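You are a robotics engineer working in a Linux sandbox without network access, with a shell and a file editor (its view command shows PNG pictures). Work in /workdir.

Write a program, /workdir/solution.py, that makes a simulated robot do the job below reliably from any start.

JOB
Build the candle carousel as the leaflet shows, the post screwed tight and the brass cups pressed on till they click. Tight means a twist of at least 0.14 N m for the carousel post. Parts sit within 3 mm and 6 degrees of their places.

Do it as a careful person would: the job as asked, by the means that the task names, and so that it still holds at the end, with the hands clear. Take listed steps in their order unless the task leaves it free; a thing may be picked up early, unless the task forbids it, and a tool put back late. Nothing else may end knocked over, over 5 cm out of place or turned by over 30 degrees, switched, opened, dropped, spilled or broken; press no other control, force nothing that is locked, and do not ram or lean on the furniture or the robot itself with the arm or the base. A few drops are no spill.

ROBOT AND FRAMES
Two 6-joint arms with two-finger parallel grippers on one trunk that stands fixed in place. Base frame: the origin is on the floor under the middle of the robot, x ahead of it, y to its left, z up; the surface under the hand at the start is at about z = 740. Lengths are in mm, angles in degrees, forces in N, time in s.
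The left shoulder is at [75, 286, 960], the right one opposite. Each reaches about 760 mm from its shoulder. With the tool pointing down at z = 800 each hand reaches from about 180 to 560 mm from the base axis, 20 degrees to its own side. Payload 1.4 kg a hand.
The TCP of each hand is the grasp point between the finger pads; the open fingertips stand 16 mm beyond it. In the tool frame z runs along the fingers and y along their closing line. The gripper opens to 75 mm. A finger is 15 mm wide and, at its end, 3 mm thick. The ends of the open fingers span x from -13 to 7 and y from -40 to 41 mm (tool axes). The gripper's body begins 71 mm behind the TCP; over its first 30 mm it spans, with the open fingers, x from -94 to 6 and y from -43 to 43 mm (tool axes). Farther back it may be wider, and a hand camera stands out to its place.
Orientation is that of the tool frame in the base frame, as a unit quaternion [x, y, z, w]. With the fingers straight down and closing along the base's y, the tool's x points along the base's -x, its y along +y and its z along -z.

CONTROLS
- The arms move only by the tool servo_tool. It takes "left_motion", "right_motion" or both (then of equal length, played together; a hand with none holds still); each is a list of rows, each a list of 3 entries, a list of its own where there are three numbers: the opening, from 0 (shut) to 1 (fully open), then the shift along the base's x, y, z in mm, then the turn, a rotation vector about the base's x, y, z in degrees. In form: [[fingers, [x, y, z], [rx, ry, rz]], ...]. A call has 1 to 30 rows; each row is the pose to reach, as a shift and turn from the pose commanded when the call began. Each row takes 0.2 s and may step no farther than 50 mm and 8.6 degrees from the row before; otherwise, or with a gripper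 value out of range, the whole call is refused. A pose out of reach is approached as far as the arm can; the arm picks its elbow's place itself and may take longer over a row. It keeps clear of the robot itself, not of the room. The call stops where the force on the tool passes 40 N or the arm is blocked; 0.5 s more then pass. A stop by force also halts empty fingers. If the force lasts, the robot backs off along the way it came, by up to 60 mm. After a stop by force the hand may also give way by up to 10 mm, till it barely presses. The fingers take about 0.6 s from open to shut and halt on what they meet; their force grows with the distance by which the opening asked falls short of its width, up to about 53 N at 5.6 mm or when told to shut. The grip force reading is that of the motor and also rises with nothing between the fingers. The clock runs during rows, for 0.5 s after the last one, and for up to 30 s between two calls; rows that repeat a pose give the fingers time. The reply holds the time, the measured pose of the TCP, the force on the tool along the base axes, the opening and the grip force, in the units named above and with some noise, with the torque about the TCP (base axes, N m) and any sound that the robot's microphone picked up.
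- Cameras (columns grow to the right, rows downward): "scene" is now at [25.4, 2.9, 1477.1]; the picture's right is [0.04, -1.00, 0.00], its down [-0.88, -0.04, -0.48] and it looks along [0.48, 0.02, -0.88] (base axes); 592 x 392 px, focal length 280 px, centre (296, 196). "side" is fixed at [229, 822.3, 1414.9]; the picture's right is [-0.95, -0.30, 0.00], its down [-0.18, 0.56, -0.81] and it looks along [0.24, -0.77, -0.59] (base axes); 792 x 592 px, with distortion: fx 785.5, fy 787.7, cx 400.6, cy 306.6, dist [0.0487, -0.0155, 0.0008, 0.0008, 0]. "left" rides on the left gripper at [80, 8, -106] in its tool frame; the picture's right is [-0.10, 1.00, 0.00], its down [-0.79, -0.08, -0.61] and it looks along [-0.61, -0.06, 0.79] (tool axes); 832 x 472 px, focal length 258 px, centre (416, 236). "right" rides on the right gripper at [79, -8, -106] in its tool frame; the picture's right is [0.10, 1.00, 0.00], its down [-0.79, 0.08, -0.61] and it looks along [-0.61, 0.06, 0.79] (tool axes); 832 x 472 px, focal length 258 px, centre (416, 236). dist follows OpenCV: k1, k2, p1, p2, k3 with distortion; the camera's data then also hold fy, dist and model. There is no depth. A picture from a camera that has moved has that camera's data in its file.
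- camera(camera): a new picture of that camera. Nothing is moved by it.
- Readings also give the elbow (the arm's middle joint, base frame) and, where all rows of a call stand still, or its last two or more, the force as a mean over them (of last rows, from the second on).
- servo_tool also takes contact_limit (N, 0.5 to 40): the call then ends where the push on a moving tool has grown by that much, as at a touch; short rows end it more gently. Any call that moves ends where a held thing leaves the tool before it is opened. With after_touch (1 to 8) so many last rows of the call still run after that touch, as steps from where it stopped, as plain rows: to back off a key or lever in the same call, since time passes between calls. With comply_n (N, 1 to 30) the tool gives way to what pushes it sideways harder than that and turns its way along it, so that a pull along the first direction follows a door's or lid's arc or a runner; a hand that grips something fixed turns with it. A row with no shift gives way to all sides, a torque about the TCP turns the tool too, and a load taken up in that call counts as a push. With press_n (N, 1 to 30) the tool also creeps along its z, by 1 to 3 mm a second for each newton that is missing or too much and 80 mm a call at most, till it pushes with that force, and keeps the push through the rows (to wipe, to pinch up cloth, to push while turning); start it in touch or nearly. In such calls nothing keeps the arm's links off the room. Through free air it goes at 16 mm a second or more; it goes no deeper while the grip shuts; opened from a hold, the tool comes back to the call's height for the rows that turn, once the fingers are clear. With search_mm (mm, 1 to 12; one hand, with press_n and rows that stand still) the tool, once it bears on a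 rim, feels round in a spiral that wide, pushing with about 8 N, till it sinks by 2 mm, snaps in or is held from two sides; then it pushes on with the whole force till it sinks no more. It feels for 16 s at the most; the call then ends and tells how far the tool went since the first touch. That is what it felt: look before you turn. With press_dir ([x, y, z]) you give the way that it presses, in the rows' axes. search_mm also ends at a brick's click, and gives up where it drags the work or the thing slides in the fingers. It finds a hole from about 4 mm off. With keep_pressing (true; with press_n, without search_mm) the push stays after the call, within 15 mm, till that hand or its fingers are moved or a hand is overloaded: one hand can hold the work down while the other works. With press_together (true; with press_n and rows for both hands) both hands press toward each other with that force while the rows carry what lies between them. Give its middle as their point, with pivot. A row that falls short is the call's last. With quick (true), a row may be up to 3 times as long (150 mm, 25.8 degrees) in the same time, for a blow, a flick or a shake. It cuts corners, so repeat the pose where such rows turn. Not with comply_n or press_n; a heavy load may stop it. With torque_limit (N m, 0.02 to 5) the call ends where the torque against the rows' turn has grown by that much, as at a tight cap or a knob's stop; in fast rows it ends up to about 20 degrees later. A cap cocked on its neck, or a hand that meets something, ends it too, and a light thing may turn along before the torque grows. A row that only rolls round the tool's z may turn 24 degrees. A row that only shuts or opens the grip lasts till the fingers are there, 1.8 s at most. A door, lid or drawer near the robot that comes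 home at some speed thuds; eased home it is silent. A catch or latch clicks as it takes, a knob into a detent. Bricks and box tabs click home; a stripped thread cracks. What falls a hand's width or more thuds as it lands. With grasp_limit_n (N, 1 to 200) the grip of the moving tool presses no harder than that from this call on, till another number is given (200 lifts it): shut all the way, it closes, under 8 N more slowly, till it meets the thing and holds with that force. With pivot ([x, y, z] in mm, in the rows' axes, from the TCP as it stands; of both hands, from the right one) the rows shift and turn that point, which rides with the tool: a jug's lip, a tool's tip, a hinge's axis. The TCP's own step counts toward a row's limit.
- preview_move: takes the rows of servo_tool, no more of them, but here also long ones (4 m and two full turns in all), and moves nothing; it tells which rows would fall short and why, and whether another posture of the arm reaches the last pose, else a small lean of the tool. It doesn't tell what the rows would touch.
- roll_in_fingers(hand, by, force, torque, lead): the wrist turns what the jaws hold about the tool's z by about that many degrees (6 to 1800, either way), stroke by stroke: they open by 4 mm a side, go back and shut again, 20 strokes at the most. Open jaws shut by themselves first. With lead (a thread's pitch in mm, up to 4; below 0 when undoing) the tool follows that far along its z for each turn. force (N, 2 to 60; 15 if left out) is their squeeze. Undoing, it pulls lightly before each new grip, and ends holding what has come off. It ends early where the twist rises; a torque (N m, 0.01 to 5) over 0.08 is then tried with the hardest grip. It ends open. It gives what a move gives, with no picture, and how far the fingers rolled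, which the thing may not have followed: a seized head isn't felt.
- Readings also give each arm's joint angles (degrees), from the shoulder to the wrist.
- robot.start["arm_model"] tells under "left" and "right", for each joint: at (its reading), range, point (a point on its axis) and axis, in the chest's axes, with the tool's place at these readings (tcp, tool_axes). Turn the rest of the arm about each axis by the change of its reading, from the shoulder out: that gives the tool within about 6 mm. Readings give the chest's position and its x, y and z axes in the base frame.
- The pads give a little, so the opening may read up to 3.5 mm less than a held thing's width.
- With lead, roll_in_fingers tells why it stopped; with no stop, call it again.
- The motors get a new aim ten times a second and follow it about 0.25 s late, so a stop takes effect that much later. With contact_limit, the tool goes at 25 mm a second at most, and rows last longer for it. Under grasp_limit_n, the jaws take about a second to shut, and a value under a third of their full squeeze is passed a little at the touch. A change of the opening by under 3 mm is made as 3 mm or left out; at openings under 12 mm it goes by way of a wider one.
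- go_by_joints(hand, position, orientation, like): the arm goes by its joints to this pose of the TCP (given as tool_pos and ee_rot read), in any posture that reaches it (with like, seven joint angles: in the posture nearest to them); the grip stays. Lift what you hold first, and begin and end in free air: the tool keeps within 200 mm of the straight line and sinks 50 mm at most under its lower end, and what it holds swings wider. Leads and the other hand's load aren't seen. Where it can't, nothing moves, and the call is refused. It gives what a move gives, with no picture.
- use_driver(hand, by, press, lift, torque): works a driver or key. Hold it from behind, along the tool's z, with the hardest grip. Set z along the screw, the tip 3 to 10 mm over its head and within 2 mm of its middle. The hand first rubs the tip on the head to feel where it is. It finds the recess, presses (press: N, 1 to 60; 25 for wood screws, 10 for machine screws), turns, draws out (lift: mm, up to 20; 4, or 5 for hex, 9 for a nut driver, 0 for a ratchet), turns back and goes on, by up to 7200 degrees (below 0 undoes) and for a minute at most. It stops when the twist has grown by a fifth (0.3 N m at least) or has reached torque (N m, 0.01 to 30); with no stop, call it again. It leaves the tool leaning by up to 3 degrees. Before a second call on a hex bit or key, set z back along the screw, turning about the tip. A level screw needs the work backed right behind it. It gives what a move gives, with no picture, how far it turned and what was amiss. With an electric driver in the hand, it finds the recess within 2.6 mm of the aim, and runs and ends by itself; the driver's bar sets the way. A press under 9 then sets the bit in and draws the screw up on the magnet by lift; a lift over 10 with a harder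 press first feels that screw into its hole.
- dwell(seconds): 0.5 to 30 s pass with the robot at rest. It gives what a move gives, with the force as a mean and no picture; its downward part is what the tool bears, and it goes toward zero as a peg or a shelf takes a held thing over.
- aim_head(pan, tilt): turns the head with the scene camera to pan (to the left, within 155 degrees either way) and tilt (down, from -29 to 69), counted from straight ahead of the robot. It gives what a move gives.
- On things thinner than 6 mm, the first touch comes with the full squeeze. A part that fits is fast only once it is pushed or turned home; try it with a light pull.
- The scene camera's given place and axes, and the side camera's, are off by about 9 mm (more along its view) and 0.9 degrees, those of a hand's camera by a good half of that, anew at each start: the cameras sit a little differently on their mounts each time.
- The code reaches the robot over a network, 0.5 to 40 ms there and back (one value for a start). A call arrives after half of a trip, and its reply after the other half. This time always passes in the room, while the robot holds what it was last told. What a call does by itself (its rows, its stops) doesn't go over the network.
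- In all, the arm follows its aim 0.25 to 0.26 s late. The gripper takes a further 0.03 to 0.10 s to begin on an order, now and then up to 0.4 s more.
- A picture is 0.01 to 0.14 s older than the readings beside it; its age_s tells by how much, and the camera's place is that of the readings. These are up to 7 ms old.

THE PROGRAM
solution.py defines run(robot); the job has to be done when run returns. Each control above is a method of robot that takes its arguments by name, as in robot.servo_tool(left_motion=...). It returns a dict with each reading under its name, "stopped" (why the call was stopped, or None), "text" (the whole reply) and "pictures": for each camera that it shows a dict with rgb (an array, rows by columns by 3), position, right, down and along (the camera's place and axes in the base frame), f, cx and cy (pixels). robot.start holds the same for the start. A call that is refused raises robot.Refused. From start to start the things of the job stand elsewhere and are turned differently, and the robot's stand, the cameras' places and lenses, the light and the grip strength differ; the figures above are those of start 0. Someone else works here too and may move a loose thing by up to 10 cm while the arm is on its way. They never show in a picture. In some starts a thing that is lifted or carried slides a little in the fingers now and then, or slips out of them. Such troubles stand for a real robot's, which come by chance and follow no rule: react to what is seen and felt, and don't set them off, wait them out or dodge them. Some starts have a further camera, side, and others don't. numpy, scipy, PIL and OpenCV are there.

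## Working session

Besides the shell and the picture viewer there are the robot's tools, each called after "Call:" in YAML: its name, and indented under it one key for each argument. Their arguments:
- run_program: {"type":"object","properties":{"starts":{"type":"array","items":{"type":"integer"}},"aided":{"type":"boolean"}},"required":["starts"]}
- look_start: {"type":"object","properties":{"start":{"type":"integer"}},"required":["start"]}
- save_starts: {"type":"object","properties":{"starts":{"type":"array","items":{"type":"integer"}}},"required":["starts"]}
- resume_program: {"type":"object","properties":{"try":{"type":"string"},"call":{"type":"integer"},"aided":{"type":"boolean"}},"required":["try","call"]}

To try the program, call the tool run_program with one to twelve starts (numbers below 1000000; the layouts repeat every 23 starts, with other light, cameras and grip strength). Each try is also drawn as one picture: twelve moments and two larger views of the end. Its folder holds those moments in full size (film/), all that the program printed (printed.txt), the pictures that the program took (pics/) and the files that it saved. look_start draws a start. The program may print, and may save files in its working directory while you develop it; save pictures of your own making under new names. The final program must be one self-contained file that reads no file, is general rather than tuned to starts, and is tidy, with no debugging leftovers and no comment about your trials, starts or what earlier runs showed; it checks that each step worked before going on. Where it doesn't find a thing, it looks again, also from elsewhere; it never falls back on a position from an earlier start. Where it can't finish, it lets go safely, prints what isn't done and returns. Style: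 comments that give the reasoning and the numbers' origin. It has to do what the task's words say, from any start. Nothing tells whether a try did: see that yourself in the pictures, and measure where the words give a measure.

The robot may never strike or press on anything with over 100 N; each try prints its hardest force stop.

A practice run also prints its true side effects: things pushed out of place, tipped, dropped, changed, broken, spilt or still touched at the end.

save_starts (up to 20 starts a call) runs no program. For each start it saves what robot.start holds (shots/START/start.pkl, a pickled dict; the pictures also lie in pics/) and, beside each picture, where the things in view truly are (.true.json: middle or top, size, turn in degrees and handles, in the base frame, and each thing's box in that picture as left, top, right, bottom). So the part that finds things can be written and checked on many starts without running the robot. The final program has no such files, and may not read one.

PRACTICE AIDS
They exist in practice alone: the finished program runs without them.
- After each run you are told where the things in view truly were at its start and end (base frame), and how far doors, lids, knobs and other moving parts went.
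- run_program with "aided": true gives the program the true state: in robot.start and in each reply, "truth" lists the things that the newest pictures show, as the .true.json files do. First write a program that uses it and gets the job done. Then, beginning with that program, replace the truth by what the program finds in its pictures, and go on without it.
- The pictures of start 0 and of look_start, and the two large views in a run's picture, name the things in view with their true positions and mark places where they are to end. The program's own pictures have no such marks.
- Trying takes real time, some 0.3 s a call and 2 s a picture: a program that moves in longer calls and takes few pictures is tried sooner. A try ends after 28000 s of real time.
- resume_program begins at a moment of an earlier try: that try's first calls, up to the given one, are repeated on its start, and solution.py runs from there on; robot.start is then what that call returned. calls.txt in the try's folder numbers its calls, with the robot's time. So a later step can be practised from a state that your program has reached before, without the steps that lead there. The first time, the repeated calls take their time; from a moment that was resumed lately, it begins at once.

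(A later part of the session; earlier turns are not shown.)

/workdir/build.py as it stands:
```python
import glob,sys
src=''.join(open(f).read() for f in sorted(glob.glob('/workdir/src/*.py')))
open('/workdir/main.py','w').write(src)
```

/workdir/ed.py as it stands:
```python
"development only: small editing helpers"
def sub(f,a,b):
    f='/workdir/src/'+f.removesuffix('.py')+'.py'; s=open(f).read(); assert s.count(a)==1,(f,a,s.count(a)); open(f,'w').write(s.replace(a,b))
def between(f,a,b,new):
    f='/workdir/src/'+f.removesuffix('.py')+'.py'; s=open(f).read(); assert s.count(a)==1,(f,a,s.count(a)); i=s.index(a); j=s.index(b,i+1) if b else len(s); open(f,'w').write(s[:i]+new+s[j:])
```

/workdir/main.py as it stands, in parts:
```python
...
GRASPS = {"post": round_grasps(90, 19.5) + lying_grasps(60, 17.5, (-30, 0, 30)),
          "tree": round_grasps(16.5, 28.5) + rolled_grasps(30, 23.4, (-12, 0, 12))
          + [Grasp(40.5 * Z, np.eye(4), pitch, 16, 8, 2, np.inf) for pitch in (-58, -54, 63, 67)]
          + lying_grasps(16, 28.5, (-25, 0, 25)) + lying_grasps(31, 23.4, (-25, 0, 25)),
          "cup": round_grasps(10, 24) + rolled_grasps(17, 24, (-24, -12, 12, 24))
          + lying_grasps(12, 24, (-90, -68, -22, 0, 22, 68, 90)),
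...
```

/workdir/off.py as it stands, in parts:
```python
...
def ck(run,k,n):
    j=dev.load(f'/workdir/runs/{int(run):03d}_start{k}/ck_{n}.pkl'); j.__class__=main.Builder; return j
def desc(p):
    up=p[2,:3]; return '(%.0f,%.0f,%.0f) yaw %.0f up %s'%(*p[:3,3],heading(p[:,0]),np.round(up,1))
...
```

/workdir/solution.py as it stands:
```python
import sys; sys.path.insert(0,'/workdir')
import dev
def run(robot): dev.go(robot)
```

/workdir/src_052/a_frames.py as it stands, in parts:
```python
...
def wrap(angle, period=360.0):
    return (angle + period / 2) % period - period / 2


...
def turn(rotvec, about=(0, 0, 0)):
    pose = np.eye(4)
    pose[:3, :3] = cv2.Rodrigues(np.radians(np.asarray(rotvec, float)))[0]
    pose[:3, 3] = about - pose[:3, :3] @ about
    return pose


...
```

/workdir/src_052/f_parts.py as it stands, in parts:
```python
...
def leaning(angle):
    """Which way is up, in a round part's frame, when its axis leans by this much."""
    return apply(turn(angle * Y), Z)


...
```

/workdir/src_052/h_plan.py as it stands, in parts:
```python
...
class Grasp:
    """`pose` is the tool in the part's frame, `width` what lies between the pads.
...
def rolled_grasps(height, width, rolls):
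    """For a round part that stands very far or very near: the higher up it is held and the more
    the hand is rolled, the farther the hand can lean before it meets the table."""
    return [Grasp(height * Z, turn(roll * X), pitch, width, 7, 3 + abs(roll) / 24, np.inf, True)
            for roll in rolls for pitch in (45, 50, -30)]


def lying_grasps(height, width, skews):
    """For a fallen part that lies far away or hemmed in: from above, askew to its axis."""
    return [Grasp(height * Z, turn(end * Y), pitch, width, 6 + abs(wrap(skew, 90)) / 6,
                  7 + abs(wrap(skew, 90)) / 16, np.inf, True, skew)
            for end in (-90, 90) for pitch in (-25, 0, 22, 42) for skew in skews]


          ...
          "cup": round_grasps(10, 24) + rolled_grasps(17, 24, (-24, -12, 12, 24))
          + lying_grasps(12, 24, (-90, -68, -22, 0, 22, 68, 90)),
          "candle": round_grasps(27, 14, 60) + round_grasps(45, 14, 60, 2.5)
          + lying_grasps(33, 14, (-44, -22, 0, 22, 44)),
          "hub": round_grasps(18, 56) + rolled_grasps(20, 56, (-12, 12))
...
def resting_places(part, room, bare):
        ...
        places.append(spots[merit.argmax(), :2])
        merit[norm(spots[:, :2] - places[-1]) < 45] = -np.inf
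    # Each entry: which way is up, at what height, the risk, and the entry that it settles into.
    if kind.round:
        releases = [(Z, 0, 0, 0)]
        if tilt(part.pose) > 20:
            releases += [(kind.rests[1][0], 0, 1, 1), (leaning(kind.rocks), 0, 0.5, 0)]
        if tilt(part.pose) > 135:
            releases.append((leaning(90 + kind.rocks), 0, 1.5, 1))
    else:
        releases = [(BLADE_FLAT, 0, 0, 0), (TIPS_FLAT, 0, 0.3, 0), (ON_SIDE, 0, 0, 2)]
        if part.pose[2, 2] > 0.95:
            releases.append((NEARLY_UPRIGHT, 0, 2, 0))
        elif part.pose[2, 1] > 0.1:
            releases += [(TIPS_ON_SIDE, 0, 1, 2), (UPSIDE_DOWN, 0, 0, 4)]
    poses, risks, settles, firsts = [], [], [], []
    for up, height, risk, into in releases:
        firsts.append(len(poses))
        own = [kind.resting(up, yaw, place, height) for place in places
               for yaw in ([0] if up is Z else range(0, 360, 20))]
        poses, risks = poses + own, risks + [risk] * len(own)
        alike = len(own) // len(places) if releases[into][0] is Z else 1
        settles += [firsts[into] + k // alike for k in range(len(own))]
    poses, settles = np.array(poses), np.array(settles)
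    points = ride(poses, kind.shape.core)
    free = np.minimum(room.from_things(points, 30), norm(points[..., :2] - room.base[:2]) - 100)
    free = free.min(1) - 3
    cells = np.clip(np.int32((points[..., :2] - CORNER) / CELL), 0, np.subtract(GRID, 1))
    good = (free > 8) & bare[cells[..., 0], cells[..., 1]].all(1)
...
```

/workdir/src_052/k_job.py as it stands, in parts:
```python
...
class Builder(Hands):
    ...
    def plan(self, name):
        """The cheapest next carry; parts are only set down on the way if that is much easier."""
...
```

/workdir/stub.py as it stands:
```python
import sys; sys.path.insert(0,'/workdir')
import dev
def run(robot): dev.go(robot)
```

```bash
cd /workdir && cat runs/052_start81/trace.txt | cut -c1-220; cat src/d_arm.py
```

```text
50 stock [450.8 152.1] po1 tr4 cu4 ca4 hu1 va6 []
50 post r 7 >4.7 2s w18.9
66 post l 5 =2.1 0s w18.4 0.5,-0.5,42.6' -3.5,0.9,38.6' 0.9,-2.0,19.7' [ -0.3,-0.4,6.7 0.7,0.5,5.5 -0.0,-0.1,4.6 -0.2,0.5,4.3' -0.5,-0.0,-0.5 -0.5,0.2,-0.3' ] -0.5,0.2,-0.3 -0.5,0.2,-0.3 -0.5,0.2,-0.3 chk [-0.1  0.   0.1
92 screw [2.4 0.5 1.6]
168 tree l 3 =2.7 9s w28.1 1.7,-4.0,48.0'
188 tree l 3 =2.5 5s w28.1 2.2,1.3,46.8' 2.3,1.1,45.0' 0.8,1.2,16.0' [ -0.5,-0.2,7.3 0.2,0.9,7.2 -0.4,-0.2,6.8 -0.4,0.1,6.8' -0.5,0.3,5.5 0.3,2.0,2.3 -0.2,0.8,2.5' ] -0.2,0.8,2.5 -0.2,0.2,1.6 -0.2,0.2,1.6 P1 1 -0.2,0.2,1
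214 tree l 2 =4.4 3s w27.5 0.3,-2.9,47.6' 2.8,4.2,44.9' 0.3,2.3,16.5' [ -0.6,-1.6,5.4 -0.4,-0.2,5.0 -0.4,-0.9,5.0 -0.0,-1.7,5.2' -0.4,-0.4,5.1 -0.5,0.4,2.5 -0.2,-0.4,2.3' ] -0.2,-0.4,2.3 0.1,-0.6,1.7 0.1,-0.6,1.7 P1 1 0.
242 tree l 5 >4.7 19s w27.8
260 tree l 3 =2.6 4s w27.6 1.4,-4.5,49.7' 1.4,-0.4,47.1' 0.1,0.7,15.1' [ -0.9,-1.1,4.7 -0.5,-0.3,3.1 -0.4,-0.8,2.7 -0.4,0.4,2.2' ] -0.4,0.4,2.2 -0.4,0.3,2.3 -0.5,-0.2,2.0 -0.4,0.1,1.9 P3 5 -0.4,0.1,1.9 chk [-0.1  0.9 -0.
286 tree r 5 >4.7 12s w28.1
302 tree l 3 =2.6 1s w42.6 TROUBLE a tree is not where it was
336 stock [451.  151.5] po0 tr1 cu4 ca4 hu1 va6 [('tree', 102)]
336 tree r 12 >12.5 37s w27.7
351 tree l 31 >7.2 37s w0.6 TROUBLE the fingers closed to 0.6 mm on a tree
391 stock [451.1 152.3] po0 tr1 cu4 ca4 hu1 va6 [('tree', 100)]
391 tree r 34 >7.6 41s w0.0 TROUBLE the fingers closed to 0.0 mm on a tree
430 stock [451.9 150.7] po0 tr1 cu4 ca4 hu1 va6 [('tree', 96)]
430 tree l 32 >7.3 61s w15.9
447 tree l 3 =2.6 1s w27.9 2.0,-3.4,42.7' 0.1,-2.6,41.3' -1.0,0.8,16.1' [ 0.2,-0.2,6.0 0.2,0.5,5.3 -0.3,-0.1,3.7 -0.1,0.9,4.3' -0.8,-1.1,1.6 0.3,1.1,1.7' ] 0.3,1.1,1.7 0.3,1.1,1.7 0.3,1.1,1.7 chk [ 0.6  0.6 -0.1] 1.00
471 cup l 4 =2.1 11s w23.6 0.7,4.4,41.9' 0.1,2.6,41.0' -1.2,-0.6,14.7' [ -1.0,-0.1,5.9 -1.9,1.1,4.8 -1.5,-0.1,3.4 -1.7,0.3,3.1' ] P3 15 -3.7,0.8,-0.1 chk [1.1 0.3 0.9] 0.91
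497 cup r 5 =3.1 6s w23.5 -1.6,-2.1,42.8' -3.5,-2.4,34.3' 0.2,1.3,19.2' [ -1.3,0.2,5.6 -1.2,-1.0,3.6 -1.5,-0.7,3.0' ] P6 26 -8.8,-2.8,-7.2 chk [0.6 0.4 0. ] 0.79
525 cup l 6 >4.8 18s w23.8
542 cup l 4 =2.2 3s w23.6 -1.5,-0.5,42.2' -3.8,-1.2,38.3' 1.0,-1.1,14.9' [ 1.1,1.0,7.0 0.7,0.8,6.7 0.3,0.8,6.9 -0.8,1.3,4.7' 0.1,-0.5,4.9 1.3,1.2,5.8 -0.3,0.5,5.2 -0.2,1.3,4.5' 1.3,-0.8,5.3 -0.4,1.5,2.7 -0.8,0.6,2.2' ] P
575 cup r 6 >4.8 12s w23.6
592 cup l 4 =2.3 2s w23.1 -0.5,1.9,39.9' -0.3,2.5,38.5' 0.6,-0.2,17.1' [ -0.1,0.2,4.9 0.3,1.3,3.9 -0.4,1.0,1.8 -0.6,1.8,2.0' ] P4 19 -2.1,1.2,-0.5 chk [1.4 1.3 0. ] 0.90
619 candle r 5 =3.2 9s lift [-1.7 -1.8 32.5] w12.9 w12.9 1.8,1.4,49.4' -1.9,1.7,42.8' 1.4,1.3,26.2' [ 0.2,1.7,9.2 1.0,1.4,5.0 1.7,1.0,5.1' ] 1.7,1.0,5.1 1.4,1.5,-1.0 1.4,1.5,-1.0 P1 0 1.4,1.5,-1.0 chk [-0.2 -0.3  0.3] 0.
648 candle r 5 =3.3 10s lift [-2.2 -1.7 32. ] w12.8 w12.8 -2.7,2.2,43.1' -0.9,-1.3,43.3' 0.4,-0.3,21.6' [ 1.4,2.7,13.9 1.7,2.4,13.4 1.3,2.7,13.4 2.5,1.9,12.9' 1.6,2.9,12.9 2.8,2.6,13.0 -0.9,1.0,10.3 -0.9,-0.3,10.0' 1.1,0
682 candle r 26 >4.3 7s lift [-2.5 -0.8 30.5] w13.0 w13.0
702 candle l 4 =2.1 14s w12.9 0.0,-1.3,47.2' -3.0,-1.6,42.0' 2.6,-0.1,26.0' [ 1.9,-0.6,13.9 1.8,-0.3,13.6 1.7,-0.2,13.1 1.6,0.2,13.5' 0.8,-1.6,13.3 1.3,0.2,13.3 0.9,-0.5,13.4 1.5,0.3,13.1' 1.1,0.1,13.3 1.3,1.3,13.4 1.2,0
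746 candle r 5 >4.4 12s lift [-1.3 -0.7 32. ] w13.0 w13.0
765 candle l 5 =2.3 3s w13.0 2.0,-1.6,48.8' 0.4,-2.7,41.9' 1.3,-0.9,22.9' [ 1.6,-0.9,11.6 1.4,-0.8,10.2 1.8,-1.6,9.6 2.1,-1.3,8.8' 2.5,-2.0,7.5 2.8,-2.1,3.0 2.5,-2.1,3.3' ] 2.5,-2.1,3.3 2.4,-2.3,1.1 2.4,-2.3,1.1 P1 0 2.4
795 hub l 5 =2.2 1s w55.1 -0.4,3.8,53.3' -2.0,0.3,52.3' -0.6,-0.7,30.0' [ 0.7,-1.7,19.0 0.8,-1.1,19.2 -0.5,0.8,16.8 -1.1,-0.2,16.4' -0.2,-1.0,15.3 0.5,-1.9,11.9 0.8,-1.0,11.9' ] 0.8,-1.0,11.9 1.1,-0.6,6.7 1.0,-1.0,0.8 1.
823 vane l 3 =2.4 13s lift [-1.5 -0.3 32.8] w9.2 w9.1 4.0,9.9,46.3' -0.5,-0.3,17.5' [ -1.3,-0.7,11.2 -0.9,0.1,11.3' 0.2,1.2,10.6 -0.2,-0.1,10.6' -1.8,0.5,12.6 -2.4,0.9,12.9' -2.3,0.4,13.9 -1.9,1.0,14.0' 0.0,0.1,9.9 0.1,0
863 vane l 3 =3.1 1s lift [-0.6 -0.2 32.7] w9.3 w9.2 -0.7,-1.0,41.7' 0.1,-1.2,21.7' [ -2.5,0.7,12.4 -2.3,-0.5,12.9' -1.3,-0.7,12.2 -0.4,-0.8,11.0' -2.5,0.6,12.0 -2.8,0.3,12.9' -2.5,-0.9,13.7 -1.8,0.2,12.8' -0.3,-0.6,13.4
908 turn 60 True got 56
917 vane l 23 >9.9 38s w11.0
932 vane r 15 >5.2 40s w11.3
950 vane l 3 =2.5 1s w9.2 1.4,-2.3,42.6'
972 vane l 3 =2.4 3s w9.2 0.6,2.7,41.3'
993 vane l 3 =2.4 1s w9.2 0.0,2.2,42.9' 2.5,3.0,20.4' [ -0.1,-0.1,13.2 -0.3,0.5,13.9' -0.9,0.7,12.9 -0.6,1.3,12.7' -1.1,1.9,11.5 -0.8,1.7,12.6' -0.3,1.1,12.2 -0.3,1.8,12.7' -0.1,1.6,11.8 -0.2,1.7,12.5' -0.5,1.5,13.1 -0.2
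1063 turn 80 True got 77
1072 vane l 21 >7.6 12s w11.2
1089 vane r 15 >5.1 13s w11.2
1106 vane l 3 =2.5 1s w9.1 1.2,0.3,43.1' 1.5,3.5,22.0' [ -1.5,0.8,11.0 -0.8,1.3,10.9' -1.5,1.6,7.7 -1.1,1.6,7.0' ] -1.1,1.6,7.0 -1.0,1.1,2.2 -0.1,0.4,0.7 -0.1,0.4,0.7 P2 0 -0.1,0.4,0.7 chk [1.  0.5 0.1] 0.97
1132 turn 50 True got 48
1140 vane l 22 >7.9 11s w11.1
1156 vane r 15 >5.3 11s w11.2
1174 vane l 3 =2.5 0s w9.2 -0.4,-0.0,41.8' 0.6,0.9,21.4' [ -1.0,1.3,11.2 -0.8,1.4,11.3' -0.1,1.0,11.4 -0.5,1.6,11.9' -0.9,0.6,12.1 -0.6,1.7,11.8' 0.0,1.1,11.3 -0.5,1.4,11.8' -1.0,0.3,12.6 -2.0,2.5,13.6' -1.6,1.6,14.0 -1.
1220 vane l 77 >11.3 12s w14.3
1236 vane l 3 =3.9 0s REPLAN w19.4
1238 vane l 14 >10.1 11s w11.2
1253 vane r 15 >7.6 10s w11.2
1271 vane l 4 =5.5 13s w9.2 -1.4,-1.6,38.9' 0.0,-0.7,20.1' [ 0.6,0.8,11.9 0.8,1.2,12.0' -0.1,0.1,10.3 0.3,1.2,10.8' 0.0,1.3,8.3 0.5,1.2,8.2' 0.1,-0.4,3.1 0.5,1.2,2.4' ] 0.5,1.2,2.4 0.8,1.5,1.3 0.8,1.5,1.3 P1 2 0.8,1.5,1.
1329 stock [451.5 151.2] po0 tr0 cu0 ca0 hu0 va0 []


# ---------------------------------------------------------------------------------------------
# Arms. Link lengths and joint ranges are those of robot.start["arm_model"]; a posture is the
# six joints that move. `side` is 1 for the left arm and -1 for the right.
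# ---------------------------------------------------------------------------------------------

LINKS = np.array([[60, 0, 960], [20, 0, 0], [0, 0, 264.05], [245.05, 0, 60], [74, 0, 0],
                  [0, 0, 0]])
WRIST = np.array([-44.05, 0, -166.3])  # where the last two axes cross, in the tool frame
FLANGE = shift([166.3, 0, -44.05]) @ turn(90 * Y)
# The elbow is straight at 13.8. Under about 31 the hand drifts by centimetres that the readings
# don't show, so it is kept above that.
LOWEST = np.array([-148, -88, 32, -88, 2, -118.0])
HIGHEST = np.array([173, 118, 175, 88, 178, 118.0])
STIFFNESS = np.array([1.4, 1.4, 1.4, 0.175, 0.175, 0.175])  # N m per degree, from pushing
# Front edge (x) and top (z) of the slab that bears the arms, and the 10 mm the robot keeps from it.
PLATFORM = np.array([170.0, 900.0])


def joint_axes(side):
    return np.array([-side * Z, Y, Y, Y, side * Z, -side * X])


@cache
def joint_terms(side):
    """A joint's pose on the link before it is terms[0] + sin * terms[1] + (1 - cos) * terms[2]."""
    cross = np.pad(np.cross(np.eye(3), joint_axes(side)[:, None]), ((0, 0), (0, 1), (0, 1)))
    return np.array([shift(link) for link in LINKS]), cross, cross @ cross


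def link_poses(side, postures):
    """The poses of the six links and of the tool, for one posture or an array of them."""
    angles = np.radians(np.subtract(postures, [0, 0, 90, 0, 90, 0]))[..., None, None]
    terms = joint_terms(side)
    steps = terms[0] + np.sin(angles) * terms[1] + (1 - np.cos(angles)) * terms[2]
    poses = list(itertools.accumulate([shift(300 * side * Y), *np.moveaxis(steps, -3, 0), FLANGE],
                                      np.matmul))
    return np.stack(poses[1:], axis=-3)


def forward(side, postures):
    return link_poses(side, postures)[..., 6, :, :]


def joint_room(postures):
    return np.minimum(postures - LOWEST, HIGHEST - postures).min(-1)


def inverse(side, poses):
    """The elbow-up posture for each tool pose, and the degrees left to the nearest joint stop."""
    upper, lower = LINKS[2, 2], norm(LINKS[3])
    bend = np.arctan2(LINKS[3, 2], LINKS[3, 0])
    wrist = poses[..., :3, :3] @ WRIST + poses[..., :3, 3] - LINKS[0] - 300 * side * Y
    bearing = np.arctan2(wrist[..., 1], wrist[..., 0])
    cos, sin = np.cos(bearing), np.sin(bearing)
    ahead = cos[..., None] * poses[..., 0, :3] + sin[..., None] * poses[..., 1, :3]
    across = cos[..., None] * poses[..., 1, :3] - sin[..., None] * poses[..., 0, :3]
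    dip = np.arctan2(-poses[..., 2, 2], ahead[..., 2])
    out = norm(wrist[..., :2]) - LINKS[1, 0] - LINKS[4, 0] * np.cos(dip)
    up = wrist[..., 2] + LINKS[4, 0] * np.sin(dip)
    elbow = np.arccos(np.clip((out**2 + up**2 - upper**2 - lower**2) / (2 * upper * lower), -1, 1))
    shoulder = np.arctan2(out, up) - np.arctan2(np.sin(elbow), upper / lower + np.cos(elbow))
    postures = np.degrees(np.stack([
        -side * bearing, shoulder, elbow + bend, dip - shoulder - elbow - bend + np.pi / 2,
        np.pi / 2 + side * np.arcsin(np.clip(across[..., 2], -1, 1)),
        -side * np.arctan2(across[..., 0], across[..., 1])], axis=-1))
    return postures, joint_room(postures)


def bent(posture):
    """Draws a stretched arm in by a few mm, so that its elbow stays safe when it sags."""
    return posture + max(LOWEST[2] + 7 - posture[2], 0) * np.array([0, -0.5, 1, -0.5, 0, 0])


def gravity_torques(side, postures):
    """N m on each joint, from rough masses (kg) at the middles of the links and in the hand."""
    links = link_poses(side, postures)
    at = links[..., :6, :2, 3]
    centres = np.concatenate([(at[..., 1:4, :] + at[..., 2:5, :]) / 2, np.array(
        [[-44, 0, -146, 1], [-36, 0, -91, 1]]) @ links[..., 6, :2, :].swapaxes(-1, -2)], axis=-2)
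    borne = np.triu(np.ones((6, 5)), -1) * [1.4, 1.0, 0.45, 0.4, 0.75]  # by each joint
    levers = 9.81e-3 * (borne @ centres - borne.sum(1)[:, None] * at)
    axes = (links[..., :6, :2, :3] * joint_axes(side)[:, None]).sum(-1)
    return axes[..., 1] * levers[..., 0] - axes[..., 0] * levers[..., 1]


def densify(postures, step):
    return np.vstack([np.linspace(a, b, int(np.abs(b - a).max() / step) + 2)[:-1]
                      for a, b in zip(postures, postures[1:])] + [postures[-1]])


def straight(start, goal, point=(0, 0, 0)):
    """Poses along the way on which a point of the tool goes straight; the start is left out."""
    step = gap(goal, start, point)
    count = int(max(norm(step[:3]) / 10, norm(step[3:]) / 4)) + 1
    return np.array([twist(step * k / count, apply(start, point)) @ start
                     for k in range(1, count + 1)])


def camera_pose(picture):
    pose = shift(picture["position"])
    u, _, v = np.linalg.svd(np.c_[picture["right"], picture["down"], picture["along"]])
    pose[:3, :3] = u @ v
    return pose


class Arm:
    """One arm. Poses are true poses unless they are called readings or aims; postures are
    always as the motors count them."""

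    # What separates the readings from the truth: six joint offsets, each joint's sag in degrees
    # per N m, and a twist of the arm's foot. Means and sigmas, from calibrating a dozen arms.
    TYPICAL = np.array([0, 0.5, -0.5, 0, 0, 0, 0, 0.03, 0.03, 0.4, 0.6, 0, 0, 0, 0, 0, -1.2, 0])
    DOUBT = np.array([0.6, 1, 1, 2.5, 2.5, 2.5, 0.01, 0.03, 0.05, 0.25, 0.3, 0.01,
                      12, 6, 6, 0.3, 0.4, 0.01])

    def __init__(self, robot, name):
        self.robot, self.name = robot, name
        self.side = 1 if name == "left" else -1
        self.shoulder = LINKS[0] + 300 * self.side * Y
        self.errors = self.TYPICAL
        self.opening = 75.0
        self.load, self.load_width = None, 0.0  # the part in the fingers
        self.snaps = 0
        self.adrift = False  # after a stop, the pose that is now commanded is only roughly known
        self.note(robot.start)
        self.aim = self.reading
        self.given_mount = inv(self.reading) @ camera_pose(robot.start["pictures"][name])
        self.mount, self.mounts = self.given_mount, []

    def note(self, reply):
        self.reply = reply
        self.reading = shift(reply[self.name + "_tool_pos"])
        self.reading[:3, :3] = Rotation.from_quat(reply[self.name + "_ee_rot"]).as_matrix()
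        self.width = reply[self.name + "_gripper_width"]
        self.force = np.array(reply[self.name + "_contact_force"])
        self.snaps += bool(re.search(r"^heard.*(snap|click)", reply["text"], re.MULTILINE))

    def joint_errors(self, postures):
        return self.errors[:6] + self.errors[6:12] * gravity_torques(self.side, postures)

    def links(self, postures):
        return (twist(self.errors[12:], self.shoulder)
                @ link_poses(self.side, postures + self.joint_errors(postures)))

    def tool(self, postures):
        return self.links(postures)[..., 6, :, :]

    def true(self, readings):
        return self.tool(inverse(self.side, readings)[0])

    def solve(self, poses):
        """Postures for tool poses, and the degrees that each leaves to the nearest joint stop."""
        joints = inverse(self.side, inv(twist(self.errors[12:], self.shoulder)) @ poses)[0]
        postures = joints - self.joint_errors(joints - self.errors[:6])
        return postures, joint_room(postures)

    @property
    def pose(self):
        return self.true(self.reading)

    @property
    def posture(self):
        return inverse(self.side, self.reading)[0]

    @property
    def lead(self):
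        """How far each joint's aim is ahead of it."""
        return inverse(self.side, self.aim)[0] - self.posture

    def look(self):
        picture = self.robot.camera(camera=self.name)["pictures"][self.name]
        if len(self.mounts) < 7:  # one rounded reading is 0.4 mm off, the median of seven isn't
            self.mounts.append(gap(inv(self.reading) @ camera_pose(picture), self.given_mount))
        self.reading = camera_pose(picture) @ inv(self.given_mount)
        shot = Shot(picture, np.eye(4))
        shot.arm, shot.reading, shot.width = self, self.reading, self.width
        return self.place(shot)

    def place(self, shot):
        """Gives one of this arm's pictures its pose and its blind area, by the calibration."""
        shot.tool = self.true(shot.reading)
        shot.eye = shot.tool @ self.mount
        shot.hidden = shot.mask(gripper(shot.width), shot.tool, 2)
        return shot

    def send(self, aims, **options):
        """Commands rows of poses as the motors read them; returns why it stopped, if it did."""
        for first in range(0, len(aims), 30):
            batch = aims[first:first + 30]
            rows = [[self.opening / 75, *gap(aim, self.aim).reshape(2, 3).tolist()]
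                    for aim in batch]
            self.note(self.robot.servo_tool(**{self.name + "_motion": rows}, **options))
            stopped = self.reply["stopped"]
            short = re.search(r"out of reach.*?row (\d+).*?short by ([\d.]+)", self.reply["text"])
            if stopped:
                self.aim, self.adrift = self.reading, True
            elif short:  # the command got part of the way to that row, and its lead remains
                before, row = [self.aim, *batch][int(short[1]) - 1:][:2]
                step = gap(row, before)
                step *= ramp(float(short[2]), norm(step[:3]) + 0.1, 0)
                self.aim, self.adrift = twist(step, before[:3, 3]) @ before, True
                stopped = "out of reach"
            else:
                self.aim = batch[-1]
            if self.load and self.width < max(self.load_width - 7, self.load_width / 3):
                lost, self.load = self.load, None
                raise Trouble(f"a {lost.kind.name} slipped out of the {self.name} hand")
            if stopped:
                return stopped
        return None

    def rest(self, always=False):
        """To be called in free air, where the commanded pose is close to the reading."""
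        if self.adrift or always:
            self.aim, self.adrift = self.reading, False

    def follow(self, postures, pace=1.0, **options):
        """Goes through postures at that share of the top speed, easing in and out so that the
        soft joints don't swing on."""
        postures = np.clip(postures, LOWEST + [0.5, 0.5, -5, 0.5, 0.5, 0.5], HIGHEST - 0.5)
        fine = densify(np.vstack([inverse(self.side, self.aim)[0], postures]), 0.5)
        poses = forward(self.side, fine)
        length = np.r_[0, np.cumsum(np.maximum.reduce([
            norm(np.diff(poses[:, :3, 3], axis=0)) / 42,
            norm(rotvec(poses[1:] @ inv(poses[:-1]))) / 8,
            np.abs(np.diff(fine, axis=0))[:, :4].max(1) / 6]))]
        for count in itertools.count(1):
            k = np.arange(1, count + 1)
            done = np.cumsum(np.minimum.reduce([np.full(count, pace), 0.35 * k, 0.2 * k[::-1]]))
            if done[-1] >= length[-1]:
                break
        rows = [np.interp(done / done[-1] * length[-1], length, joint) for joint in fine.T]
        return self.send(forward(self.side, np.column_stack(rows)), **options)

    def move(self, goal, pace=0.4, **options):
        """Straight to a pose. The lead that the joints have now makes up for their sag."""
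        return self.follow(self.solve(straight(self.pose, goal))[0] + self.lead, pace, **options)

    def lean(self, *offsets, rows=3, **options):
        """Shifts the aim through offsets from where it is now. In free air the hand follows to
        within a mm or two; against something fixed the arm is a spring of about 0.7 N/mm."""
        corners = np.vstack([np.zeros(3), *offsets]) @ self.pose[:3, :3] @ self.reading[:3, :3].T
        return self.send([shift(step) @ self.aim for a, b in zip(corners, corners[1:])
                          for step in np.linspace(a, b, rows + 1)[1:]], **options)

    def settle(self, goal, within, tries=3):
        """Moves the aim by what is missing till the hand is there."""
        for _ in range(tries):
            miss = goal[:3, 3] - self.pose[:3, 3]
            if (np.abs(miss) < within).all() or self.lean(np.clip(0.8 * miss, -5, 5), rows=2):
                return

    def spring(self, force, point, postures):
        """The leads with which the joints make a force at a point, and no other."""
        links = self.links(postures)[..., :6, :3, :]
        axes = (links[..., :3] * joint_axes(self.side)[:, None]).sum(-1)
        return np.cross(axes, point - links[..., 3]) @ force / 1000 / STIFFNESS

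    def relax(self, lead):
        """Stops pushing: `lead` is what it was in free air."""
        self.follow([self.posture + lead], 0.3)

    def grip(self, opening, force=200):
        self.opening = opening
        if opening:
            self.load = None
        self.send([self.aim] * 2, grasp_limit_n=force)
```

```bash
cd /workdir && export OMP_NUM_THREADS=1 OPENBLAS_NUM_THREADS=1 && cat src/b_shapes.py | sed -n 85,150p; cat see.py; sed -n 351,362p runs/052_start81/calls.txt | cut -c1-200; ls runs/052_start81/pics | sed -n 1,400p | tr '\n' ' ' | cut -c1-3000
```

```text
def round_mouths(radius, height, centres, count=24):
    return (np.vstack([circle(radius, height, count, c) for c in centres]),
            np.vstack([circle(1, 0, count) for _ in centres]))


def slot_mouths(x0, x1, y, height, poses):
    t, one = np.linspace(0.15, 0.85, 5), np.ones(5)
    points = np.vstack([np.c_[x0 + (x1 - x0) * t, s * y * one, height * one] for s in (-1, 1)]
                       + [np.c_[x * one, y * (2 * t - 1), height * one] for x in (x0, x1)])
    outward = np.repeat([-Y, Y, -X, X], 5, axis=0)
    return (np.vstack([apply(pose, points) for pose in poses]),
            np.vstack([outward @ pose[:3, :3].T for pose in poses]))


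def bevelled(xs, ys, zs, bevel=0.6):
    inner = [np.add(span, (bevel, -bevel)) for span in (xs, ys, zs)]
    return np.vstack([box(xs, *inner[1:]), box(inner[0], ys, inner[2]), box(*inner[:2], zs)])


def fingers(width):
    """Both fingers in the tool frame. A station is z, near x, far x and thickness."""
    stations = [(16, 6.5, -3.9, 2.8), (12, 5.6, -7.9, 3.4), (0, 6.8, -18.2, 5.4),
                (-12, 6.8, -25.4, 7.8), (-30, 6.8, -33.3, 15.4), (-55, 6.8, -52, 25.8)]
    pieces = []
    for side in (-1, 1):
        rings = [np.array([[near, 0, z], [far, 0, z], [near, t, z], [far, min(t, 3 + t / 5), z]])
                 * [1, side, 1] + side * width / 2 * Y for z, near, far, t in stations]
        pieces += [np.vstack(rings[a:b]) for a, b in ((0, 3), (2, 4), (3, 5), (4, 6))]
    return Shape("dark", pieces)


def gripper(width):
    """All of the hand that its own camera sees: fingers, their sliders and the body."""
    slider = width / 2 + 28
    return Shape("dark", fingers(width).pieces + [box((-70, 8), (-slider, slider), (-72, -55)),
                                                  box((-94, 10), (-50, 50), (-125, -62))])


HOLES = [polar(54, 45 + 90 * k) for k in range(4)]
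PINS = [polar(78, 90 * k) for k in range(4)]
BASE = Shape("brown", [lathe((98, 0), (100, 2.2), (100, 17), (97, 20), count=96)],
             round_mouths(8.4, 19, HOLES))
PIN = Shape("brass", [lathe((3.9, 0), (3.9, 4), (3.1, 6.1), count=16)])
POST = Shape("beech", [lathe((13, 0), (14, 1), (14, 31), (9, 39)), lathe((9, 39), (7.9, 113.5)),
                       lathe((7.9, 113.5), (10.9, 120.5), (10.9, 123.5))],
             tip=lathe((6, 125), (3, 131), (3, 138), (3, 145), count=4))
TREE = Shape("green", [lathe((6.8, 0), (7.8, 1), (7.8, 10.8)),
                       lathe((14.2, 10.8), (14.2, 19), (9, 28)),
                       lathe((11.8, 28), (11.8, 31.8), (5.6, 41)),
                       lathe((8.3, 41), (8.3, 42.7), (0.7, 56))])
CUP = Shape("brass", [lathe((11.7, 0), (12.4, 0.7), (12.4, 2.6), (10.8, 9)),
                      lathe((10.8, 9), (9.6, 20.7)),
                      lathe((9.6, 20.7), (12.7, 23.4), (12.7, 24.4))])
CANDLE = Shape("red", [lathe((6.3, 0), (7, 0.7), (7, 59.5), (2.6, 69.5))],
               tip=lathe((1, 78), count=2))
SLOTS = [turn(60 * k * Z) for k in range(6)]
HUB = Shape("red", [lathe((16, 0), (28, 5), (28, 30.3), (27.3, 31), count=64)])
SLOTTED_HUB = Shape("red", HUB.pieces, slot_mouths(14.8, 24.15, 3.15, 29.9, SLOTS))
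# A vane's origin is where the tenon leaves the bar; x runs out to the blade, the tenon along -z.
VANE = Shape("birch", [
    bevelled((-5.5, 34.3), (-5, 5), (0, 12)),
    np.vstack([box((-4.5, 4.5), (-3, 3), (1, -12)), box((-3.5, 3.5), (-2, 2), (-13,))]),
    apply(shift(6 * Z) @ turn(30 * X), np.vstack([
        box((x,), (-half, half), (-1.2, 1.2)) for x, half in ((28, 7), (85.6, 19), (94.5, 12))]))])
"development only: python see.py RUN START n1 n2 .. -> v/a.png with overlays; no numbers lists the shots"
import sys,glob,pickle,os,cv2,numpy as np,main,vw
np.set_printoptions(precision=1,suppress=True,linewidth=190)
def opened(run,k):
    d=f'/workdir/runs/{int(run):03d}_start{k}'; D=pickle.load(open(d+'/dev.pkl','rb')); F=sorted(glob.glob(d+'/pics/*.png'),key=lambda f:int(os.path.basename(f).split('_')[0]))
    for s,f in zip(D['shots'][::-1],F[::-1]): s['file']=f
    D['by']={s['n']:s for s in D['shots']}; return D
def shot(s):
    S=main.Shot(dict(rgb=np.ascontiguousarray(cv2.imread(s['file'])[...,::-1]),f=s['f'],cx=s['centre'][0]+.5,cy=s['centre'][1]+.5),s['eye']); S.tool=s['tool']; S.width=s['width']; S.hidden=S.mask(main.gripper(S.width),S.tool,2); return S
def draw(S,fits,half=(110,90),z=2,at=None):
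    c=np.int32(S.project(main.apply(S.tool,[0,0,12]) if at is None else at)); x0=int(np.clip(c[0]-half[0],0,832-2*half[0])); y0=int(np.clip(c[1]-half[1],0,472-2*half[1]))
    im=cv2.resize(np.ascontiguousarray(S.raw[y0:y0+2*half[1],x0:x0+2*half[0],::-1]),None,fx=z,fy=z,interpolation=cv2.INTER_CUBIC); im=np.uint8(255*(im/255)**.75)
    for shape,pose in fits:
        e=main.find_edges(S,shape,pose,2); uv=S.project(main.apply(pose,e[0]))
        for p,q,w in zip(uv,e[2],e[3]): cv2.circle(im,tuple(np.int32((p-[x0,y0]+.5)*z)),0,(0,255,0) if w>.2 and main.norm(p-q)<1.1 else (255,0,255),-1)
    return im
if __name__=='__main__':
    o=dict(a.split('=') for a in sys.argv[1:] if '=' in a); A=[a for a in sys.argv[1:] if '=' not in a]; ims=[]; lab=[]
    if len(A)==2:
        for s in opened(*A)['shots']:
            if s['tag']!='pictures': print(s['n'],s['arm'][0],s['tag'],*['%s %.2f/%d %s'%(f['shape'],f['share'],f['count'],main.gap(f['pose'],f['prior'])) for f in s['fits']])
        sys.exit()
    k=A[1]
    for a in A[2:]:
        if ':' in a: k,a=a.split(':')
        s=opened(A[0],k)['by'][int(a)]; last={f['shape']:f for f in s['fits']}; h=int(o.get('h',90))
        ims.append(draw(shot(s),[] if 'raw' in o else [(getattr(main,n),f['pose']) for n,f in last.items() if n!='?'],(min(int(h*1.2),416),min(h,236)),float(o.get('z',2)))); lab.append(f'{k}:{a}')
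    vw.montage(ims,int(o.get('c',3)),'v/a.png',lab)
351 650.1 s servo_tool
352 684.0 s servo_tool
353 688.9 s servo_tool
354 688.9 s camera
355 690.1 s servo_tool
356 692.7 s servo_tool
357 692.7 s camera
358 694.3 s servo_tool
359 696.0 s servo_tool
360 696.8 s servo_tool
361 697.9 s servo_tool
362 699.5 s servo_tool
000_left.json 000_left.png 000_right.json 000_right.png 000_scene.json 000_scene.png 000_side.json 000_side.png 004_left.json 004_left.png 006_left.json 006_left.png 009_left.json 009_left.png 011_left.json 011_left.png 013_left.json 013_left.png 016_left.json 016_left.png 018_left.json 018_left.png 021_left.json 021_left.png 023_left.json 023_left.png 026_left.json 026_left.png 028_left.json 028_left.png 031_left.json 031_left.png 035_right.json 035_right.png 037_right.json 037_right.png 040_right.json 040_right.png 042_right.json 042_right.png 044_right.json 044_right.png 047_right.json 047_right.png 049_right.json 049_right.png 052_right.json 052_right.png 054_right.json 054_right.png 057_right.json 057_right.png 059_right.json 059_right.png 062_right.json 062_right.png 065_right.json 065_right.png 068_right.json 068_right.png 076_right.json 076_right.png 085_left.json 085_left.png 089_left.json 089_left.png 096_left.json 096_left.png 098_left.json 098_left.png 1003_right.json 1003_right.png 100_left.json 100_left.png 1012_left.json 1012_left.png 1015_left.json 1015_left.png 1024_left.json 1024_left.png 1026_left.json 1026_left.png 1033_left.json 1033_left.png 1036_left.json 1036_left.png 1045_left.json 1045_left.png 1047_left.json 1047_left.png 104_left.json 104_left.png 1054_left.json 1054_left.png 1058_left.json 1058_left.png 1068_left.json 1068_left.png 106_left.json 106_left.png 1070_left.json 1070_left.png 1072_left.json 1072_left.png 1074_left.json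 1074_left.png 1076_left.json 1076_left.png 1078_left.json 1078_left.png 1080_left.json 1080_left.png 1082_left.json 1082_left.png 1084_left.json 1084_left.png 1086_left.json 1086_left.png 1090_left.json 1090_left.png 1092_left.json 1092_left.png 1094_left.json 1094_left.png 1096_left.json 1096_left.png 1098_left.json 1098_left.png 1100_left.json 1100_left.png 1102_left.json 1102_left.png 1104_left.json 1104_left.png 1106_left.json 1106_left.png 1108_left.json 1108_left.png 1110_left.json 1110_left.png 1113_left.json 1113_left.png 1115_left.json 1115_left.png 1117_left.json 1117_left.png 111_left.json 111_left.png 1123_left.json 1123_left.png 1125_left.json 1125_left.png 1127_left.json 1127_left.png 1132_left.json 1132_left.png 1135_left.json 1135_left.png 1138_left.json 1138_left.png 113_left.json 113_left.png 1145_left.json 1145_left.png 1153_right.json 1153_right.png 1156_right.json 1156_right.png 1162_right.json 1162_right.png 116_left.json 116_left.png 1170_left.json 1170_left.png 1173_left.json 1173_left.png 1181_left.json 1181_left.png 1183_left.json 1183_left.png 1186_left.json 1186_left.png 1188_left.json 1188_left.png 1194_left.json 1194_left.png 1196_left.json 1196_left.png 1198_left.json 1198_left.png 1202_left.json 1202_left.png 1204_left.json 1204_left.png 1207_left.json 1207_left.png 1213_left.json 1213_left.png 1221_right.json 1221_right.png 1224_right.json 1224_right.png 1231_right.json 1231_right.png 1240_left.json 1240_left.png 1243_left.json 1243_left.png 1248_left.json 124
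```

```bash
cd /workdir && export OMP_NUM_THREADS=1 OPENBLAS_NUM_THREADS=1 && python see.py 52 81 | awk '$1>300 && $1<450' | cut -c1-200; python see.py 52 81 339 342 354 357 394 397 h=90 z=2 c=3 2>&1 | tail -2
```

```text
305 l as_planned TREE 0.00/60 [0. 0. 0. 0. 0. 0.] TREE 0.00/65 [ 0.  0.  0.  0.  0. -0.]
338 r as_planned TREE 0.90/67 [-1.5  0.1  0.1 -0.1  1.  -0.3] TREE 0.91/66 [ 1.5  0.1  0.4 -0.1  1.1 -0.3] TREE 0.44/59 [ 0.7 -0.4 -0.3  0.   0.   3. ]
341 r as_planned TREE 0.90/82 [ 0.3  0.4 -2.3  0.4 -0.9 -0.4]
346 r set_down TREE 0.97/63 [-0.5  0.7  0.8 -1.1 -0.7 -0.3]
354 l as_planned TREE 0.93/89 [-1.   3.3 -2.1 -0.3  0.2 -0.1]
357 l as_planned TREE 0.87/69 [0.8 0.8 0.4 1.2 0.5 0.2]
393 r as_planned TREE 0.99/74 [ 0.9 -2.2  0.2 -1.5 -0.7 -0.2]
396 r as_planned TREE 0.99/106 [ 0.2  0.1 -1.2  1.1  0.8 -0. ]
432 l as_planned TREE 0.92/88 [-1.8  1.9  0.6 -2.7 -3.7 -2.7]
435 l as_planned TREE 0.96/70 [ 0.4  2.4 -0.1  1.5  1.9 -0.1]
442 l set_down TREE 0.96/25 [-0.1  0.1 -0.2  0.5  0.7  0. ]
449 l as_planned TREE 0.96/56 [ 5.6 -4.6 -1.4 -0.  -0.1  2.5]
      ~~~~~~~~~~~~~~~~~~~~^^^^^^^^
KeyError: 339
```

```bash
cd /workdir && export OMP_NUM_THREADS=1 OPENBLAS_NUM_THREADS=1 && python see.py 52 81 354 357 393 396 432 435 h=90 z=2 c=3; cat lg.py | head -20; python lg.py 52 81 351 366 2>&1 | cut -c1-200
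```

```text
"development only: python lg.py RUN START from to"
import sys,see,numpy as np,main
D=see.opened(*sys.argv[1:3]); a,b=map(int,sys.argv[3:5])
for n,name,k,r in D['log']:
    if a<=n<=b and name!='camera':
        h=k.get('hand') or ('left' if 'left_motion' in k else 'right'); rows=k.get(h+'_motion'); extra=[l for l in r['text'].split('\n') if not l.startswith(('left_','right_','left j','right j','clock','chest','head'))]
        print(n,h[0],name[:5] if not rows else '%dx o%.0f %s'%(len(rows),rows[-1][0]*75,np.array(rows[-1][1])),{x:v for x,v in k.items() if 'motion' not in x and x not in('press_dir','hand')} or '','t%.1f'%r['clock'],np.array(r[h+'_tool_pos']),'F',np.array(r[h+'_contact_force']),'Mz',r[h+'_moment'][2],'w',r[h+'_gripper_width'],' | '.join(extra)[:int(sys.argv[5]) if len(sys.argv)>5 else 200])
351 r 5x o38 [ 0.6 -0.2 39.6]  t650.1 [289.8 -25.3 799.1] F [ 0.2  0.2 -1.3] Mz -0.01 w 38.6 
352 r 26x o38 [ -60.8 -405.1  177.7]  t684.0 [ 230.4 -429.6  980.1] F [ 0.9 -0.3  0.7] Mz 0.04 w 38.6 
353 l 21x o32 [  48.2 -427.4 -142.7]  t688.9 [277.5   1.5 837.9] F [0.4 0.1 0.6] Mz -0.01 w 31.6 
355 l 3x o32 [ -1.2   3.1 -17.5]  t690.1 [276.6   4.  820.7] F [ 0.4 -0.5  0.9] Mz -0.01 w 31.6 
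356 l 7x o32 [ -0.6   1.  -50.5] {'contact_limit': 20} t692.7 [276.4   5.8 769. ] F [-0.2  0.   0.2] Mz 0.02 w 31.6 
358 l 5x o32 [  0.3  -1.4 -11. ] {'contact_limit': 20} t694.3 [276.    4.6 757.7] F [-1.2  1.5  2.5] Mz 0.03 w 31.6 
359 l 2x o0 [0. 0. 0.] {'grasp_limit_n': 30} t696.0 [276.5   4.6 758. ] F [0.1 0.4 0.5] Mz 0.01 w 0.6 
360 l 1x o0 [-0.3  0.1  2.7]  t696.8 [275.3   5.1 757.9] F [ 1.1 -0.4 -1. ] Mz -0.01 w 0.6 
361 l 2x o13 [0. 0. 0.] {'grasp_limit_n': 200} t697.9 [275.1   5.6 757.5] F [-0.5  0.8 -0.1] Mz 0.01 w 12.5 
362 l 5x o13 [ 0.4  0.4 30.5]  t699.5 [275.    7.1 788.4] F [-0.6 -0.1 -1.4] Mz 0.01 w 12.5 
363 l 20x o13 [-14.8 345.1 176.5]  t704.4 [261.5 350.2 966.2] F [-0.7 -0.2 -1. ] Mz -0.01 w 12.5 
365 l 10x o13 [  -0. -210.    0.]  t707.0 [260.9 141.3 966.1] F [-3.3  3.1 -1.6] Mz -0.04 w 12.5 
```

View /workdir/v/a.png

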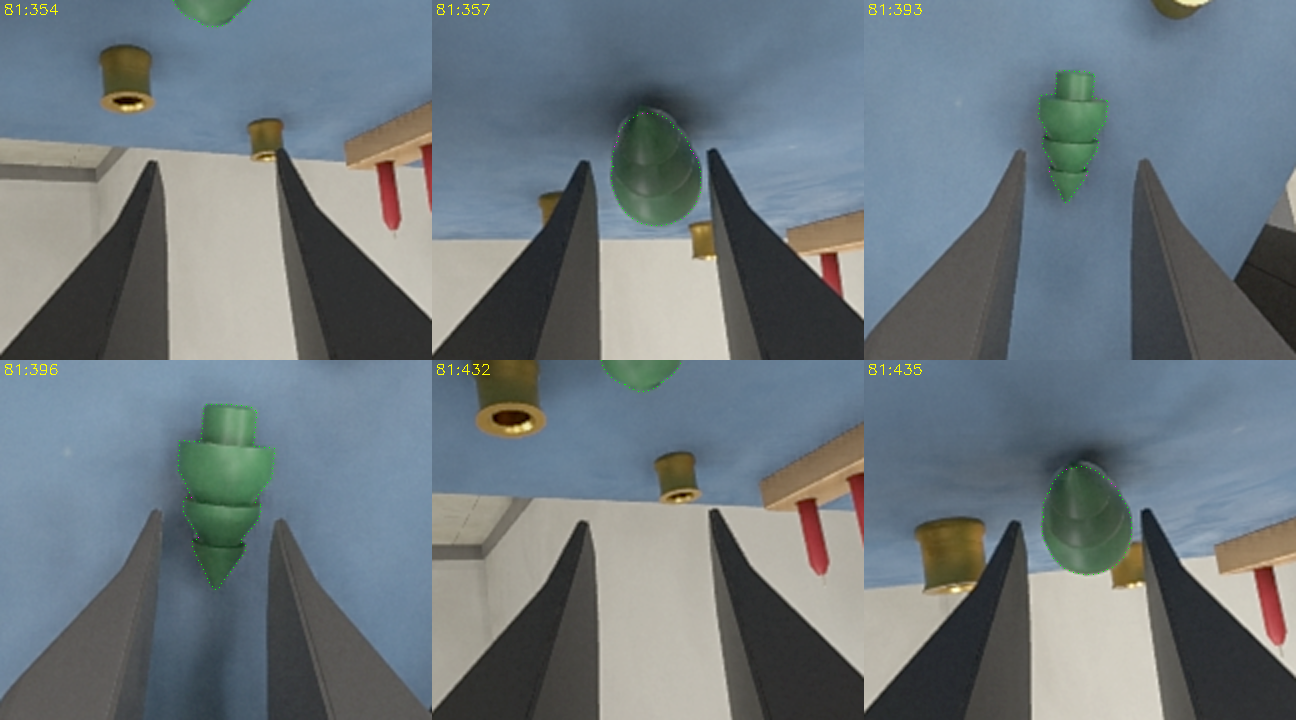

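```bash
cd /workdir && export OMP_NUM_THREADS=1 OPENBLAS_NUM_THREADS=1 && cat > e.py <<'E'
from ed import *
sub('h_plan','''    the hand is rolled, the farther the hand can lean before it meets the table."""
    return [Grasp(height * Z, turn(roll * X), pitch, width, 7, 3 + abs(roll) / 24, np.inf, True)
            for roll in rolls for pitch in (45, 50, -30)]
''','''    the hand is rolled, the farther the hand can lean before it meets the table. Rolls near 180
    are for a part that stands on its head."""
    return [Grasp(height * Z, turn(roll * X), pitch, width, 7, 3 + abs(wrap(roll, 180)) / 24,
                  np.inf, True)
            for roll in rolls for pitch in (45, 50, -30)]
''')
sub('h_plan','''          + lying_grasps(12, 24, (-90, -68, -22, 0, 22, 68, 90)),
''','''          + lying_grasps(12, 24, (-90, -68, -22, 0, 22, 68, 90))
          + rolled_grasps(7, 24, (156, 168, 192, 204)),
''')
sub('h_plan','''            releases.append((leaning(90 + kind.rocks), 0, 1.5, 1))
''','''            releases += [(leaning(90 + kind.rocks), 0, 1.5, 1), (-Z, 0, 0.5, 4)]
''')
sub('h_plan','''               for yaw in ([0] if up is Z else range(0, 360, 20))]
''','''               for yaw in ([0] if abs(up[2]) == 1 else range(0, 360, 20))]
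''')
E
python e.py && python build.py && cat > q1.py <<'E'
from off import *
j=ck(52,82,497)
def show(j,name):
    t=time.time(); leg=j.plan(name); n=len(GRASPS[name])
    print(name,leg.arm.name,leg.choice%n,'cost %.1f'%leg.cost,'seat' if leg.seat else 'table',desc(leg.part.pose),'->',desc(leg.rest),'%.0fs'%(time.time()-t))
    return leg
for k in range(6):
    leg=show(j,'cup')
    if leg.seat: break
    leg.part.pose=leg.rest; j.last=leg.part
E
python q1.py
```

```text
cup right 96 cost 13.1 table (719,-414,764) yaw 180 up [ 0. -0. -1.] -> (412,-280,753) yaw 0 up [1. 0. 0.] 10s
cup right 0 cost 5.9 table (412,-280,753) yaw 0 up [1. 0. 0.] -> (400,-280,740) yaw 0 up [0. 0. 1.] 20s
cup right 5 cost 2.4 seat (400,-280,740) yaw 0 up [0. 0. 1.] -> (529,-102,759) yaw 0 up [-0.  0.  1.] 0s
```

```bash
cd /workdir && cat resume.txt && echo "052_start82 497" > resume.txt && cp stub.py solution.py && sed -n 496,498p runs/052_start82/calls.txt
```

```text
046_start58 881
046_start66 642
046_start66 858
496 835.1 s servo_tool
497 835.1 s camera
498 868.2 s servo_tool
```

Call:
resume_program:
  try: "052_start82"
  call: 497

```text
start 82: the program ran to its end; ended at 1840 s after 612 calls; force stops 0; side effects: none; picture: runs/053_start82/film.png
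truly, at the start (base frame, mm): carousel base middle [450.0, -105.0, 757.0], turned -90.0 degrees; red taper candle middle [560.0, -305.0, 785.0], turned -90.0 degrees; wax fir tree middle [290.0, -139.0, 768.0], turned 147.0 degrees; red taper candle middle [560.0, -350.0, 785.0], turned -90.0 degrees; wax fir tree middle [652.0, -401.0, 768.0], turned -53.0 degrees; red taper candle middle [560.0, -395.0, 785.0], turned -90.0 degrees; wax fir tree middle [507.0, -335.0, 768.0], turned -90.0 degrees; red taper candle middle [561.0, -440.0, 785.0], turned -90.0 degrees; wax fir tree middle [405.0, -423.0, 768.0], turned 137.0 degrees; rotor hub middle [278.0, -64.0, 755.0], turned -70.0 degrees; rotor vane middle [455.0, 204.0, 764.0], turned 90.0 degrees; rotor vane middle [511.0, 204.0, 764.0], turned 90.0 degrees; rotor vane middle [567.0, 204.0, 764.0], turned 90.0 degrees; rotor vane middle [556.0, 42.0, 750.0], turned 147.0 degrees; rotor vane middle [355.0, 44.0, 750.0], turned -170.0 degrees; rotor vane middle [635.0, 241.0, 750.0], turned 69.0 degrees
truly, at the end (base frame, mm): carousel base middle [450.0, -105.0, 757.0], turned -89.0 degrees; red taper candle middle [372.0, -106.0, 811.0], turned -5.0 degrees; wax fir tree middle [411.0, -67.0, 783.0], turned -164.0 degrees; red taper candle middle [528.0, -104.0, 811.0], turned 6.0 degrees; wax fir tree middle [413.0, -143.0, 783.0], turned -146.0 degrees; red taper candle middle [450.0, -27.0, 811.0], turned -6.0 degrees; wax fir tree middle [488.0, -67.0, 783.0], turned 127.0 degrees; red taper candle middle [451.0, -183.0, 811.0], turned -9.0 degrees; wax fir tree middle [488.0, -143.0, 783.0], turned 164.0 degrees; rotor hub middle [450.0, -105.0, 903.0], turned -22.0 degrees; rotor vane middle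 [442.0, -41.0, 918.0], turned 98.0 degrees; rotor vane middle [501.0, -66.0, 918.0], turned 38.0 degrees; rotor vane middle [391.0, -81.0, 918.0], turned 158.0 degrees; rotor vane middle [510.0, -129.0, 918.0], turned -22.0 degrees; rotor vane middle [399.0, -144.0, 918.0], turned -142.0 degrees; rotor vane middle [459.0, -168.0, 918.0], turned -82.0 degrees
resumed 052_start82 497
built [1, 4, 4, 4, 1, 6]
```

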